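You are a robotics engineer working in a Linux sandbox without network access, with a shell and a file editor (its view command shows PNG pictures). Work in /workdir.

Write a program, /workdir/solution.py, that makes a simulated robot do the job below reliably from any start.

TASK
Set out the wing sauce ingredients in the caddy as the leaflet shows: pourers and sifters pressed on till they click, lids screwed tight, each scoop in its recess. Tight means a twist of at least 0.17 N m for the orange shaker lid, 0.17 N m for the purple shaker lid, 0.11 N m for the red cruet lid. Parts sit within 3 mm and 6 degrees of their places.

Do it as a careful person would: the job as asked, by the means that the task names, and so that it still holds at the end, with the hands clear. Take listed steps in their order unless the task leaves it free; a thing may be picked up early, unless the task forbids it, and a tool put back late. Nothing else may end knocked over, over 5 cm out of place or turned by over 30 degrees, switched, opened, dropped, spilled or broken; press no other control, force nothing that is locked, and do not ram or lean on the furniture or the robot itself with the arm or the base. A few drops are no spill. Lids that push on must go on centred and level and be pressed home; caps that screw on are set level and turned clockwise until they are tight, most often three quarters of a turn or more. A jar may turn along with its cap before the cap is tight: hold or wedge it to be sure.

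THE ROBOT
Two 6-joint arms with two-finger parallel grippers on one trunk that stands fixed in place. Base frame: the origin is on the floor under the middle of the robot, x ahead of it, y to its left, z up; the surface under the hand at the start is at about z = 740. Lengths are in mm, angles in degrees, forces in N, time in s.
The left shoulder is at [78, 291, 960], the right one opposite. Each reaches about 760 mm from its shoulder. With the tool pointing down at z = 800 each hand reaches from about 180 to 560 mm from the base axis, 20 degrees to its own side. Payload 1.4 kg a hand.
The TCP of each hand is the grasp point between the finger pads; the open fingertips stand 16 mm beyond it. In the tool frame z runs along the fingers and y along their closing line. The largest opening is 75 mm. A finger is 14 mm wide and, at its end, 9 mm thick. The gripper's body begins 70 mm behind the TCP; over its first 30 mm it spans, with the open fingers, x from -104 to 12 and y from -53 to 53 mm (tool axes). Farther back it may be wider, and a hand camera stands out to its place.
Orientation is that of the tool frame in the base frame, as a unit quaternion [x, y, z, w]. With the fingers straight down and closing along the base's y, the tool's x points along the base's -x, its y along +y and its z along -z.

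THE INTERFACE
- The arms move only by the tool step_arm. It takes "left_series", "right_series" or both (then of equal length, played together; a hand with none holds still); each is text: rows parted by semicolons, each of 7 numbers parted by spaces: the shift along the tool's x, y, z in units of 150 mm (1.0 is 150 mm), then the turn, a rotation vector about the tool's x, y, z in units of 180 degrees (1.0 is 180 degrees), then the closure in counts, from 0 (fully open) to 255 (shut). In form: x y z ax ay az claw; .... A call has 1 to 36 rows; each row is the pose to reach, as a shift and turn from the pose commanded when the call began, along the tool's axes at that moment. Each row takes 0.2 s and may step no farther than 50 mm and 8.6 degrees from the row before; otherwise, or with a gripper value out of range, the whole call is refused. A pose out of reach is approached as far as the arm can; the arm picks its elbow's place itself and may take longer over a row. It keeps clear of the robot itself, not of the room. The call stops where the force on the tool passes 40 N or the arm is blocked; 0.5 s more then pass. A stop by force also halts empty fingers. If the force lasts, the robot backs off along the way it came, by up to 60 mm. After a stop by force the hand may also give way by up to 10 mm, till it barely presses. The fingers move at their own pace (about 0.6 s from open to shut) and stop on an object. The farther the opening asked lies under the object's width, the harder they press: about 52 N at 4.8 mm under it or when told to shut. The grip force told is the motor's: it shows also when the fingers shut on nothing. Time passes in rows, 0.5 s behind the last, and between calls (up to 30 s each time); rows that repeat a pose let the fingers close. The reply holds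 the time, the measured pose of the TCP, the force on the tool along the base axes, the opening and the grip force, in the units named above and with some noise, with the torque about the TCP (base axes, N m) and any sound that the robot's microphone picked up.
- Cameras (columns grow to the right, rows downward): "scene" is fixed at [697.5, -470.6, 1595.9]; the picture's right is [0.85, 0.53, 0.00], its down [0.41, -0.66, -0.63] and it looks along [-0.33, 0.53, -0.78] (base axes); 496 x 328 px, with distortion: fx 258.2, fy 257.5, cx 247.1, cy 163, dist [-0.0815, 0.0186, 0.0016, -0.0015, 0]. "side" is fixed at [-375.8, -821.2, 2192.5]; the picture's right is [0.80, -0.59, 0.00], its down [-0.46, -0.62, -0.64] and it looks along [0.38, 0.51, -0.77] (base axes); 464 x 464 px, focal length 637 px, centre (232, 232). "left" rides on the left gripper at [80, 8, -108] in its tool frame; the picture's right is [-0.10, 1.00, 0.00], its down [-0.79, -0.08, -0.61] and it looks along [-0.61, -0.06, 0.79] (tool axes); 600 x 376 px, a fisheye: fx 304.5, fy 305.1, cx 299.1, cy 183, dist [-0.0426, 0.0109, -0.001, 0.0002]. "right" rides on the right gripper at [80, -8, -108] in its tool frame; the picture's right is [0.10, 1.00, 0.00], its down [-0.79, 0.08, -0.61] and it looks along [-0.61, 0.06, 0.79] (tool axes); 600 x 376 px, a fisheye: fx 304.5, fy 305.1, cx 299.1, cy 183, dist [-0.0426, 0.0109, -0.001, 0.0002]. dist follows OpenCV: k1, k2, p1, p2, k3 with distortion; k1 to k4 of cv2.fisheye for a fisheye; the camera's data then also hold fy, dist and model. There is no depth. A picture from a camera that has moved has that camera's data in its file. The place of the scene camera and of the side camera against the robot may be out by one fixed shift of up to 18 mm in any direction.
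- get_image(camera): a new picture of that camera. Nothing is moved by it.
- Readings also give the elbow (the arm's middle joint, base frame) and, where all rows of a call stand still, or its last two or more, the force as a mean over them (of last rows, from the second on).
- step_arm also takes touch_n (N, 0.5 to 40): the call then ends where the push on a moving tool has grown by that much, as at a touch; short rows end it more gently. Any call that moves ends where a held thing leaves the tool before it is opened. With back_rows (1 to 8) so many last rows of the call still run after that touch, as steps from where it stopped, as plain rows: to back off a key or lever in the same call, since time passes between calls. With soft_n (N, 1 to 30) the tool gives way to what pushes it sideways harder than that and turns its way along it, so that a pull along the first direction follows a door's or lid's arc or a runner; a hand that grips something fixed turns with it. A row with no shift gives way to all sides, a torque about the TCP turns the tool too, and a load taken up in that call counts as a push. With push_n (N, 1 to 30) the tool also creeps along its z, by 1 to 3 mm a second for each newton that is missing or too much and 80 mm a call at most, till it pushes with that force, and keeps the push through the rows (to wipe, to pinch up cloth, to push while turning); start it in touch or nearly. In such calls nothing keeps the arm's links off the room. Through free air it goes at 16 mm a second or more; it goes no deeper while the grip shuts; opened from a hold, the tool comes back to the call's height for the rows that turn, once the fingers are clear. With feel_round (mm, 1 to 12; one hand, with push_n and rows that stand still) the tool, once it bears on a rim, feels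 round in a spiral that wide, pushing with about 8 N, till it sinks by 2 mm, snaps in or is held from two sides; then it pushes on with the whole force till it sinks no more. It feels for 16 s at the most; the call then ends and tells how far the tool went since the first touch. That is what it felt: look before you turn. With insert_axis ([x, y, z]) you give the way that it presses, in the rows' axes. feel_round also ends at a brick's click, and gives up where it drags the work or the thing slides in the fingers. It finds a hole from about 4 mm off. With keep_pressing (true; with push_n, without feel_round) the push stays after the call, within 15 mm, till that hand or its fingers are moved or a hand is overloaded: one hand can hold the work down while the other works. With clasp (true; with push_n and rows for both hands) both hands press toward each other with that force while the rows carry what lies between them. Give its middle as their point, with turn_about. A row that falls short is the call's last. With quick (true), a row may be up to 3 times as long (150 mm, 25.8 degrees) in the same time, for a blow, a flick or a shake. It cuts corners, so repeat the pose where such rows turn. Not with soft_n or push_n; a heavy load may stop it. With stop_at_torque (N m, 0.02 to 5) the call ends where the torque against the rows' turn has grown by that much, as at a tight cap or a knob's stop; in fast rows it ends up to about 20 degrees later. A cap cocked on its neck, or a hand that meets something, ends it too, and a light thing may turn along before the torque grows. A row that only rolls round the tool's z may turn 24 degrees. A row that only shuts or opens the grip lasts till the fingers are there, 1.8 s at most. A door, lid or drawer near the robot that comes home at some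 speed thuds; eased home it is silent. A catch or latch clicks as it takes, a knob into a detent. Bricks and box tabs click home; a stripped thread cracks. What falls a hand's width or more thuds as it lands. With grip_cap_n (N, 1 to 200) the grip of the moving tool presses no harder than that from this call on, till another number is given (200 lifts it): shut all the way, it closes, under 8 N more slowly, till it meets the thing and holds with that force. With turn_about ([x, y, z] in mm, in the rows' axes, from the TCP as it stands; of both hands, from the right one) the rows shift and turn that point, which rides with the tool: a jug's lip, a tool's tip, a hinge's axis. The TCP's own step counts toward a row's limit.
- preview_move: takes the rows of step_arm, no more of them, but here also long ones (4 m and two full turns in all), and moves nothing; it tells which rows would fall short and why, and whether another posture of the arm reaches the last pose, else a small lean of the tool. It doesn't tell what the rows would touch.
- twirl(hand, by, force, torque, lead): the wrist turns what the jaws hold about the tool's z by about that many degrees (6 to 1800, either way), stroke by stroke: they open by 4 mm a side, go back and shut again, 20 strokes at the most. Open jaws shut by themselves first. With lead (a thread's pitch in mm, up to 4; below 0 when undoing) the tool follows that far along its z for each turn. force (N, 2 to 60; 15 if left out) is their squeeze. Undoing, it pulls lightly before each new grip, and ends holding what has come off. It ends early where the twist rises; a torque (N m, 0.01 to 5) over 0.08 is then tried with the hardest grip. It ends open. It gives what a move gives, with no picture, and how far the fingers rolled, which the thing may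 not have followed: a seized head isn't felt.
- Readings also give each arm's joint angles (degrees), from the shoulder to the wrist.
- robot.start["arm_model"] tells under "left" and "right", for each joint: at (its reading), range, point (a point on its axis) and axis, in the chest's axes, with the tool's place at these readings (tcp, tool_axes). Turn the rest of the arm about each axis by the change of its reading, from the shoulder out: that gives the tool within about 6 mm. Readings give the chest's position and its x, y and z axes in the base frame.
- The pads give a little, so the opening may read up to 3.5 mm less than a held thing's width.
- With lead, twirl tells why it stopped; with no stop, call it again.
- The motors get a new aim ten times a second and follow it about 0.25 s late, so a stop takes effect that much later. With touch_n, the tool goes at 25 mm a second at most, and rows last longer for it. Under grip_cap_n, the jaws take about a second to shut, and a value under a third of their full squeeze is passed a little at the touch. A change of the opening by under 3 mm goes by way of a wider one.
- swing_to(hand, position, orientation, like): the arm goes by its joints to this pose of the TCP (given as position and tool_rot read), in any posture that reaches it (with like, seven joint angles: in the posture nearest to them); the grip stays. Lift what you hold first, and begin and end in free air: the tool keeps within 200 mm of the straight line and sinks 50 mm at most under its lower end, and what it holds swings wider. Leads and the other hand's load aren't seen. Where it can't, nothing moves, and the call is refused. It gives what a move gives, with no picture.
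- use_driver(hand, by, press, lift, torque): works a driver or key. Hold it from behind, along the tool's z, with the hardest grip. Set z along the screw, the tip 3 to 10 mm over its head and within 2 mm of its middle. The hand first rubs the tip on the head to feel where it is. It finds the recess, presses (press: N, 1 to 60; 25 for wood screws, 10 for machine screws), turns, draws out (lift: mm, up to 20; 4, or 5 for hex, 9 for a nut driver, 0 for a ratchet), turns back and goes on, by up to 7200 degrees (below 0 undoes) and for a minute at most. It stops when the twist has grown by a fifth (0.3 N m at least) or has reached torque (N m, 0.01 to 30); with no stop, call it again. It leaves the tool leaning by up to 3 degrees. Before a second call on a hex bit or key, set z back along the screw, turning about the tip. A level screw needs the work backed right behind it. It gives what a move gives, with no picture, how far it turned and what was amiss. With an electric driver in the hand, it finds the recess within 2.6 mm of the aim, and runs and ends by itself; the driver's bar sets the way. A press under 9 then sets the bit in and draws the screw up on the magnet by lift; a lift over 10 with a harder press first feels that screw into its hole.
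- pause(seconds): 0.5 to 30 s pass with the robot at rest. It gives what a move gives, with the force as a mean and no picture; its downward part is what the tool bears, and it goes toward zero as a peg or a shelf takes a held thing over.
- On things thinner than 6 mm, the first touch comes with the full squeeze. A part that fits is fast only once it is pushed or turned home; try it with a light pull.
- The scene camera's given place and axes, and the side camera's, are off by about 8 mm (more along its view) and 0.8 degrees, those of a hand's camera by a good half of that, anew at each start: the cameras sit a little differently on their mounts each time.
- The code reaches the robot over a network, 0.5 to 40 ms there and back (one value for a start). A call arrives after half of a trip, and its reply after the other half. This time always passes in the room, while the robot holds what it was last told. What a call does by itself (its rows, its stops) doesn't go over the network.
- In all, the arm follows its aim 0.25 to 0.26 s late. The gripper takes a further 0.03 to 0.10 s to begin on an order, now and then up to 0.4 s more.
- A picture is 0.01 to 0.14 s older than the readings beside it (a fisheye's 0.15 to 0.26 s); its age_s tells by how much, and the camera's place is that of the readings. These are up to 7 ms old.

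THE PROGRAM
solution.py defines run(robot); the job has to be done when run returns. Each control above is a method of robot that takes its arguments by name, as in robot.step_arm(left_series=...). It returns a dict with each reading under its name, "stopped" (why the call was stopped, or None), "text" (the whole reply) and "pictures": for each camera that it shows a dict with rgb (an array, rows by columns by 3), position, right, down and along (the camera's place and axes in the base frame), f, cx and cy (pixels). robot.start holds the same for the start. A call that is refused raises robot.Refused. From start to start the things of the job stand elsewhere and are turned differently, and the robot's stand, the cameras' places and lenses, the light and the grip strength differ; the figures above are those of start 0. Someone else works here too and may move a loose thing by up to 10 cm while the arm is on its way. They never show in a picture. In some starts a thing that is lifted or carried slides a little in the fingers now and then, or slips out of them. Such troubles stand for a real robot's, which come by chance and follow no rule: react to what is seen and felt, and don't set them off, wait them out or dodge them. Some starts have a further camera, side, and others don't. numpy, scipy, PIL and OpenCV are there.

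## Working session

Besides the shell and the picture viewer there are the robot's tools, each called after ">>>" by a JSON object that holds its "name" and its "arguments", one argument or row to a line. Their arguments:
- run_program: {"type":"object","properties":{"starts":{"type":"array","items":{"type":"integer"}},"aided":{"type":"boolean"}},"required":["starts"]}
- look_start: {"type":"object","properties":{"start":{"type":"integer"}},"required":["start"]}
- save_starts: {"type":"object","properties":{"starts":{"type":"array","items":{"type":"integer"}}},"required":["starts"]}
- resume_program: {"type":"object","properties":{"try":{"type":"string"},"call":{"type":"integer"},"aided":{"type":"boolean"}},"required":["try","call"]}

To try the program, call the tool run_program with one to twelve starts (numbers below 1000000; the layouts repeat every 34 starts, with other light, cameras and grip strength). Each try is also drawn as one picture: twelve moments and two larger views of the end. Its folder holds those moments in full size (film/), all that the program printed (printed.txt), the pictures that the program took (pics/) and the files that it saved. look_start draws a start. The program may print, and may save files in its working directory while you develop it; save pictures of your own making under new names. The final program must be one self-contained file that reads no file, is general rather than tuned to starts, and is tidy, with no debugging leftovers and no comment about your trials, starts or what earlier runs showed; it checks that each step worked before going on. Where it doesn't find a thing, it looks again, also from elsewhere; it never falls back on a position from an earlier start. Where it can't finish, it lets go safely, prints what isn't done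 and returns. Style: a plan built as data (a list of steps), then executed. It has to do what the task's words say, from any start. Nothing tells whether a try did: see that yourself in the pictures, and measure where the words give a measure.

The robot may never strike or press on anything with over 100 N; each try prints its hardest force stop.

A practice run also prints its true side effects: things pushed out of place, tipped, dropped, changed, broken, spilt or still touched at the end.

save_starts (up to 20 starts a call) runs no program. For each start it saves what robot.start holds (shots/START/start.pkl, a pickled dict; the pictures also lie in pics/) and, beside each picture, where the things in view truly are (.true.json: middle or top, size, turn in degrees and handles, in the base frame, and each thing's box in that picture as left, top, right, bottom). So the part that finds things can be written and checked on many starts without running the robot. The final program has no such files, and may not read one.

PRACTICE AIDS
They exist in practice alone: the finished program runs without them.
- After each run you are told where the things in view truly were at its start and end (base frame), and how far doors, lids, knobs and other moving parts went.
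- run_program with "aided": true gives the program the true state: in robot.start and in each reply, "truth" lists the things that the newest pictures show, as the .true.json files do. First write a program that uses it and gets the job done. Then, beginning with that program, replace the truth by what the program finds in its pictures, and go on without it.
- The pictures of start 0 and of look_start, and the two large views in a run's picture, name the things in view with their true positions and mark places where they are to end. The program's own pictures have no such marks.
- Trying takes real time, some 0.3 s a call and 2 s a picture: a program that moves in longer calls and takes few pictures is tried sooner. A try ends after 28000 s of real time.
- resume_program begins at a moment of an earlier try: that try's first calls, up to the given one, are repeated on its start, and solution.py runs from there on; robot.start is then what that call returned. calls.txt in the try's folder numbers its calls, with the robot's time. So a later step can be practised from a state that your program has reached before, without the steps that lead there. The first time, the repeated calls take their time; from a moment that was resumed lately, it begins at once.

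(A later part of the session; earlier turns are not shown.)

```bash
cd /workdir && wc -l src/*.py && ls runs | tail -15
```

```text
   203 src/00_geometry.py
   246 src/01_vision.py
   142 src/02_shapes.py
   169 src/02t_things.py
   155 src/03_calibration.py
   198 src/04_arm.py
   145 src/05_planning.py
   330 src/06_room.py
   301 src/07_crew.py
   169 src/08_holds.py
   381 src/09_handling.py
   168 src/10_plan.py
  2607 total
039_start1007
039_start1008
039_start1009
040_start1002
040_start1009
040_start200
040_start201
040_start204
040_start205
040_start206
040_start207
040_start208
040_start211
040_start214
040_start216
```

```bash
cd /workdir && cat src/02t_things.py src/08_holds.py
```

```text
# ---------------------------------------------------------------------------- things

TILTS = (-30, -20, -10, 0, 10, 20, 26, 32, 37, 41, 45, 48, 52, 57, 62, 67)
HIGH_TILTS = (-15, 0, 20, 37, 45, 48, 52, 57, 62)
RIGHTING_TILTS = (-45, -40, -35, -30, -25, 45, 50, 55, 60, 65)
ALL_ROUND = tuple(range(0, 360, 10))


@dataclass(frozen=True)
class Grip:
    """A place to hold a thing by: the point under the fingertips, the width there, and how the tool may stand.

    dip is how much deeper the fingers go if nothing stops them.
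    """
    point: tuple
    width: float
    headings: tuple = ALL_ROUND
    tilts: tuple = TILTS
    cost: float = 0.0
    dip: float = 0.0


@dataclass(frozen=True)
class Kind:
    """What is known of a thing beforehand. Its frame has its origin under its upright axis.

    drawn lists blocks, the one of its colour first, each with the weights of its rim, its sides and its foot.
    colour is a logarithm, taken against the caddy's bamboo. period is the turn after which it looks the same.
    righting is the grip by which it can be stood up when it has fallen over.
    """
    name: str
    family: str
    colour: tuple
    drawn: tuple
    solids: tuple
    grips: tuple
    righting: Grip = None
    period: float = 0.0
    weight: float = 0.0

    @property
    def top(self):
        return max(block.high for block in self.solids)

    @property
    def body(self):
        """The block of its colour."""
        return self.drawn[0][0]

    def edges(self, eye):
        parts = []
        for block, rim, sides, foot in self.drawn:
            around = 4 * int(np.clip((block.width + block.depth) / 7, 3, 11))
            upward = int(np.clip((block.high - block.low) / 4 + 1, 2, 10))
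            shown = (block.facing(around, eye) > 0) | (eye[2] > block.high)
            parts += [block.rim(around, weight=rim)[shown], block.limbs(upward, eye, weight=sides),
                      block.foot(around, eye, weight=foot)]
        edges = Edges.join(parts)
        edges = edges[edges.weight > 0]
        for block in self.solids if self.family in ("pourer", "scoop") else [self.body] * int(eye[2] < self.body.high):
            edges = edges[~block.crosses(eye, edges.places, -0.7)]
        return edges

    @property
    def lying(self):
        """Its frame when it lies on its side, with the middle of its coloured part over the origin."""
        return pose(rx(90), (0, (self.body.low + self.body.high) / 2, self.righting.width / 2))

    def lying_outline(self):
        """The level edges that it shows from above when it lies."""
        edges = self.edges(apply(inverse(self.lying), 400 * UP))
        places, along = apply(self.lying, edges.places), rotate(rx(90), edges.along)
        shown = (np.abs(along[:, 2]) < 0.7) & (places[:, 2] > self.lying[2, 3] - 4)
        places[:, 2] = 8 * np.round(places[:, 2] / 8)
        return Edges.of(places, along, unit(np.cross(UP, along)), weight=edges.weight)[shown]

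    def bowl_outline(self, eye):
        """A scoop's bowl against what lies round it."""
        bowl, darker = self.solids[0], (-1, -1, 0)
        edges = Edges.join([bowl.rim(60, darker)[bowl.facing(60, eye) <= 0], bowl.foot(60, eye, darker),
                            bowl.limbs(4, eye, darker)])
        return edges[~np.any([block.crosses(eye, edges.places) | (block.distance(edges.places) < 2.5)
                              for block in self.solids[1:]], 0)]

    def rims(self, only_round):
        return Edges.join([block.rim(40, weight=rim) for block, rim, _, _ in self.drawn
                           if rim == 1 and (block.depth == 2 * block.corner or not only_round)])


def cruet(name, colour, weight, side, corner, neck, heights):
    fill, shoulder_z, neck_z, top = heights
    drawn = ((square(side - 3.6, corner - 1.8, 5, fill), 1, 1, 0.6), (disc(neck, neck_z, top - 0.7), 1, 1, 1),
             (disc(neck - 4.5, 0, top), 0.4, 0, 0))
    solids = (square(side, corner, 0, shoulder_z), disc(neck, shoulder_z, neck_z, taper=(neck - side) / 2),
              disc(neck, neck_z, top))
    period = 0 if 2 * corner == side else 90
    righting = Grip((0, 0, 48), side, ALL_ROUND[::9 if period else 1], RIGHTING_TILTS)
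    return Kind(name, "bottle", colour, drawn, solids, (Grip((0, 0, neck_z + 2), neck),), righting, period, weight)


def shaker(name, colour, weight, side, mouth, fill, top):
    ring = disc(mouth + 6.5, top - 15.6, top - 7.6)
    drawn = ((square(side - 4.3, 0.235 * side - 2, 7, fill), 1, 1, 0.6), (disc(mouth, top - 8, top - 0.5), 1, 1, 0),
             (disc(mouth - 3, 0, top + 1), 0.6, 0, 0), (ring, 0.5, 1, 1))
    solids = (square(side, 9, 0, top - 22), ring, disc(mouth, 0, top))
    righting = Grip((0, 0, 40), side, ALL_ROUND[::9], RIGHTING_TILTS)
    return Kind(name, "bottle", colour, drawn, solids, (Grip((0, 0, top - 14), ring.width),), righting, 90, weight)


def pourer(name, colour, size):
    collar, spout, lip = disc(size, 0, 13.8), disc(11.9, 14, 27, taper=-1.8), disc(13.9, 27.5, 29)
    drawn = ((collar, 1, 1, 1), (spout, 0, 1, 0), (lip, 1, 0, 0), (disc(10.3, 0, 29), 1, 0, 0))
    grips = (Grip((0, 0, 2.5), size), Grip((0, 0, 16.5), 14.3, tilts=HIGH_TILTS, cost=1.5))
    righting = Grip((0, 0, 1.5), size, tilts=RIGHTING_TILTS)
    return Kind(name, "pourer", colour, drawn, (collar, disc(13, 14, 29)), grips, righting)


def cap(name, family, colour, size, top, grip_low):
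    body = disc(size, 0, top)
    grips = (Grip((0, 0, grip_low), size), Grip((0, 0, top - 6), size, tilts=HIGH_TILTS, cost=1.5))
    return Kind(name, family, colour, ((body, 1, 1, 1),), (body,), grips[:1 + (family == "lid")])


def scoop(name, size, top):
    bowl, peg = disc(size, 0, top, taper=2.8), disc(8.2, 0, 10, y=FOOT_Y - BOWL_Y)
    start, end = size / 2 + 9.2, 102.3
    handle = Block(13, end - start, 4, 10.3, 15.1, y=-(end + start) / 2)
    neck = Block(9, 12, 0, top - 4, top - 0.5, y=-size / 2 - 5)
    across = (90, -90)
    slanted = tuple(side + lean for lean in (-45, -30, -15, 0, 15, 30, 45) for side in across)
    grips = (*(Grip((0, -along, 7), 13, across) for along in (start + 9, start + 24, 76)),
             Grip((0, -93, 7), 13, across, cost=1.0),
             Grip((0, 0, 2.5), size, slanted, cost=1.2), Grip((0, 0, max(top - 8, 7)), size, slanted, cost=2.0),
             *(Grip((0, -along, 13.6), 13, across, (-10, 0, 10), cost=2.0, dip=2.0) for along in (start + 15, 70)))
    return Kind(name, "scoop", (-2.45, -2.1, -0.9), ((bowl, 1, 1, 1), (handle, 1, 0, 1), (peg, 0, 1, 0.6)),
                (bowl, handle, peg, neck), grips, period=360)


KINDS = {kind.name: kind for kind in (
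    cruet("soy cruet", (-0.95, -0.75, -0.25), 2.2, 41, 20.5, 19.0, (77.5, 84, 100.2, 122)),
    cruet("vinegar cruet", (0.27, 0.5, 0.8), 2.5, 46.2, 23.1, 24.7, (77.7, 84, 100.4, 126)),
    cruet("maple cruet", (0.0, -0.2, -0.22), 3.7, 44.4, 9.8, 22.9, (85.3, 92, 108, 128)),
    shaker("ginger shaker", (-0.03, 0.1, 0.27), 1.5, 41.8, 28.4, 62.0, 88),
    shaker("garlic shaker", (0.13, 0.4, 0.82), 1.8, 50.9, 36.2, 68.4, 94),
    pourer("blue pourer", (-1.7, -0.9, 0.1), 25.3), pourer("beige pourer", (0.0, 0.1, 0.35), 31.5),
    cap("yellow sifter", "sifter", (0.1, 0.2, -0.4), 34.6, 8.6, 1.5),
    cap("white sifter", "sifter", (0.2, 0.4, 0.9), 42.6, 8.6, 1.5),
    cap("red cruet lid", "lid", (0.0, -1.0, -0.5), 30.2, 17.0, 4),
    cap("orange shaker lid", "lid", (0.1, -0.2, -0.9), 42.3, 19.3, 5),
    cap("purple shaker lid", "lid", (-0.5, -0.6, 0.5), 50.4, 19.3, 5),
    scoop("half teaspoon scoop", 22.2, 11.8), scoop("teaspoon scoop", 27.7, 13.0),
    scoop("half tablespoon scoop", 31.6, 15.0), scoop("tablespoon scoop", 39.6, 19.0))}

TRAY_RIM, TRAY_FLOOR = Block(320, 240, 16, 0, 12, wall=3), Block(320, 240, 16, 0, 4)
CARD_LEAN, CARD_WIDTH, CARD_HEIGHT = 29.5, 425.0, 304.0
PALER, BLUER = (-0.3, 0.3, 1), (-1, 0, 1)


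def tray_edges(eye):
    """A tray's silhouette."""
    return Edges.join([TRAY_RIM.rim(140, BLUER)[TRAY_RIM.facing(140, eye) <= 0], TRAY_RIM.foot(140, eye, BLUER)])


def leaflet_edges(eye):
    """The leaflet's frame has its origin in the middle of its foot, and x toward its back."""
    part, slope, sideways = np.linspace(0.03, 0.97, 30)[:, None], ry(CARD_LEAN) @ UP, np.array([0, 1.0, 0])
    foot = Edges.of((part - 0.5) * CARD_WIDTH * sideways, sideways, slope, PALER)
    return Edges.join([foot] + [Edges.of(CARD_WIDTH / 2 * side + part * CARD_HEIGHT * slope, slope, -side)
                                for side in (-sideways, sideways)])
# ---------------------------------------------------------------------------- choosing holds

SIGHT_BALLS = np.array([[80 * part, 0, 9 - 117 * part, 10 - 6 * part] for part in (0.25, 0.4, 0.55, 0.7)])
DETOUR, HOPELESS = 2.5, 15.0


def grip_pose(point, heading, tilt):
    """The tool with its pads round the upright through a point, and its fingertips level with that point."""
    tool, lean = tool_pose(np.zeros(3), heading, tilt), np.radians(tilt)
    tool[..., :3, 3] = point + 7 * (np.cos(lean) + np.abs(np.sin(lean)))[..., None] * UP - apply(tool, GRIP_POINT)
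    return tool


def least_gap(balls, obstacles):
    return min((block.distance(apply(inverse(frame), balls[:, :3])) - balls[:, 3]).min() for frame, block in obstacles)


@dataclass
class Hold:
    """One way to hold a thing: the tool's pose in its frame, how wide the hand opens for it, and how high it rises."""
    tool: np.ndarray
    point: np.ndarray
    width: float
    opening: float
    rise: float
    dip: float


@lru_cache(maxsize=None)
class Holds:
    """Every way to hold a thing that stands, or has fallen. Holds that its symmetry makes alike share a group."""

    def __init__(self, kind, fallen):
        rows = np.array([(*grip.point, grip.width, grip.cost, grip.dip, tilt, heading)
                         for grip in ([kind.righting] if fallen else kind.grips)
                         for tilt in grip.tilts for heading in grip.headings], float)
        tools = grip_pose(rows[:, :3], rows[:, 7], rows[:, 6])
        fits = [least_gap(hand_balls(width + 1.2), [(inverse(tool), block) for block in kind.solids]) > -0.3
                for tool, width in zip(tools, rows[:, 3])]
        rows, self.tools = rows[fits], tools[fits]
        self.points, (self.widths, self.costs, self.dips) = rows[:, :3], rows[:, 3:6].T
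        self.openings = self.widths + (16 if kind.family == "bottle" else 11)
        self.rises = kind.top - self.points[:, 2] + 25
        rows[:, 7] %= kind.period or 1
        self.groups = np.unique(rows, axis=0, return_inverse=True)[1].ravel()

    def __getitem__(self, index):
        columns = self.tools, self.points, self.widths, self.openings, self.rises, self.dips
        return Hold(*(column[index] for column in columns))

    def leg(self, taking, leaving):
        """The cost of each hold (last axis) for taking the thing up at one place and leaving it at another."""
        best = np.full((self.groups.max() + 1,) + leaving.shape[:-1], np.inf)
        np.minimum.at(best, self.groups, leaving.T)
        return taking + best[self.groups].T


def strain(room, hand, tools, openings, skip, exacting=False, slack=0.0):
    """How awkward each tool pose is; infinite where the arm can't take it, even with this much slack."""
    reach = reach_margin(room.calibration, hand, np.array([tools, lifted(tools, 50)])).min(0)
    reach[np.abs(tools[:, 2, 1]) > 0.16] = -99
    costs, openings = np.full(len(tools), np.inf), np.broadcast_to(openings, len(tools))
    screens = room.things(skip) + [(room.caddy, CADDY_BLOCKS[1]), (pose(), PLATE)]
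    for opening in np.unique(openings[reach > -3.5 - slack]):
        chosen = (reach > -3.5 - slack) & (openings == opening)
        able, balls = tools[chosen], hand_balls(opening, TIP_BALLS - [0, 5.5, 0, 0])
        tips = apply(able, balls[:2, :3])[..., 2].min() - balls[0, 3]
        steps = [(frame, block) for frame, block in room.floors() if frame[2, 3] + block.high > tips + 5]
        gap = np.minimum(clearance(hand, able, balls, room.walls(skip) + steps, 25.0),
                         clearance(hand, able, balls[balls[:, 2] < 3.5], room.floors(), 25.0) + 2)
        rising = np.array([lifted(able, height) for height in (0, 32, 55)])
        body = body_clearance(room.calibration, hand, rising, opening).min(0)
        sight = clearance(hand, able, SIGHT_BALLS, screens, 0.0)
        heading, tilt = stance_of(hand, able)[:, 3:].T
        costs[chosen] = (np.where(np.minimum(gap, body - 1) > 1 - slack, 50 / (np.maximum(gap, 0) + 2) ** 2, np.inf)
                         + 3 * (np.maximum(15 - body, 0) / 15) ** 2 + 1.5 * np.clip(-sight / 8, 0, 1)
                         + (np.maximum(6 - reach[chosen], 0) / 8) ** 2 + 0.3 * (heading / 90) ** 2
                         + (1.5 if exacting else 0.6) * ((tilt - 8) / 45) ** 2)
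    for barred in (tool for barred_hand, tool in room.barred if barred_hand == hand):
        costs += 2 * np.exp(-(((tools - barred)[:, :3] / [0.6, 0.6, 0.6, 80]) ** 2).sum((1, 2)))
    return costs


def holds_on(room, name):
    return Holds(KINDS[name], room.has_fallen(name))


def hold_costs(room, name, frame, exacting=False, hands=SIDE, slack=0.0):
    """For each hand, the cost of each hold on a thing at this frame; exacting where it has to fit there."""
    holds, skip = holds_on(room, name), [name] + room.stack(frame)
    return np.array([strain(room, hand, frame @ holds.tools, holds.openings, skip, exacting, slack)
                     + holds.costs * (5 if exacting else 1) for hand in hands])


def taking_costs(room, name, hands=SIDE):
    """The costs of the holds on a thing where it is; if none is free, the hand may brush what stands round it."""
    costs = partial(hold_costs, room, name, room.frames()[name], hands=hands)
    free = costs()
    return free if np.isfinite(free.min()) else costs(slack=2.5) + DETOUR


def free_spots(room, name, rng, for_long=False):
    """Frames at which a thing can wait: on the deck, on the trays, or where another one stood."""
    kind, walls = KINDS[name], room.walls([name]) + [(shift(45, 0, -60), PLATE)]
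    recesses = [(room.caddy, block) for block in RECESSES]
    feet = np.vstack([replace(block, high=-1).outline(8)[0] for block in kind.solids if block.low == 0])
    areas = [apply(room.caddy, rng.uniform([-140, -70, 0], [140, -10, 0], (250, 3)))]
    if for_long and kind.family == "scoop":
        areas = [[]]
    areas += [apply(tray, rng.uniform([-130, -90, 0], [130, 90, 0], (60, 3))) for tray in room.trays]
    if kind.family != "scoop" and room.vacated:
        areas.append(np.array(room.vacated))
    spots = []
    for places, most in zip(areas, (20, 10, 10, 6)):
        found = []
        for place in places:
            frame = pose(rz(rng.uniform(0, kind.period)), [*place[:2], room.level(place)])
            under = apply(frame, feet)
            if (len(found) < most and (room.level(under) == frame[2, 3]).all()
                    and least_gap(np.c_[under, np.zeros(len(under))], recesses) > 4
                    and least_gap(block_balls(kind.solids, frame), walls) > 10):
                found.append(frame)
        spots += found
    return spots


def choose_way(room, name, leaving, rng, later=None):
    """The cheapest (cost, hand, spot) to get a thing to where its holds cost this much.

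    spot is where it has to be set down on the way, or None. With later, it waits there till the
    room is like that. A fallen thing is first stood up.
    """
    holds, taking, fallen = holds_on(room, name), taking_costs(room, name), room.has_fallen(name)
    direct = holds.leg(taking, leaving).min(1) + (np.inf if later or fallen else 0)
    best = direct.min(), list(SIDE)[direct.argmin()], None
    for bearable in (2, 4, 6) if np.isfinite(taking.min()) else ():
        for spot in free_spots(room, name, rng, later is not None) if best[0] > DETOUR + bearable else ():
            there = hold_costs(room, name, spot)
            first = holds.leg(taking, there).min(1)
            cost = first.min() + DETOUR
            if cost < best[0] and not fallen:
                cost += holds.leg(hold_costs(later, name, spot) if later else there, leaving).min()
            if cost < best[0]:
                best = cost, list(SIDE)[first.argmin()], spot
    return best


def stroke_options(room, name, opening, slack):
    """Yields (cost, hand, tilt, first heading, last heading) for turning a seated lid clockwise."""
    frame = room.frames()[name]
    point = apply(frame, KINDS[name].grips[0].point)
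    for hand in SIDE:
        headings = bearing(hand, point) + np.arange(-100, 101, 5)
        tools = grip_pose(point, *np.meshgrid(headings, TILTS)).reshape(-1, 4, 4)
        costs = strain(room, hand, tools, opening, room.stack(frame), True, slack).reshape(len(TILTS), -1)
        for span in (20, 30, 40, 60, 80, 100, 120):
            worst = sliding_window_view(costs, span // 5 + 1, 1).max(-1) + 80 / span
            row, column = np.unravel_index(worst.argmin(), worst.shape)
            yield worst.min(), hand, TILTS[row], headings[column] + span, headings[column]


def choose_strokes(room, name):
    """The opening of the hand and the best strokes for a lid; where room is short, the hand opens less."""
    for spare, slack in ((11, 0.0), (7, 0.0), (7, 2.5)):
        opening = KINDS[name].grips[0].width + spare
        cost, *strokes = min(stroke_options(room, name, opening, slack))
        if np.isfinite(cost):
            return opening, *strokes
    raise Impasse("no hand can turn it")
```

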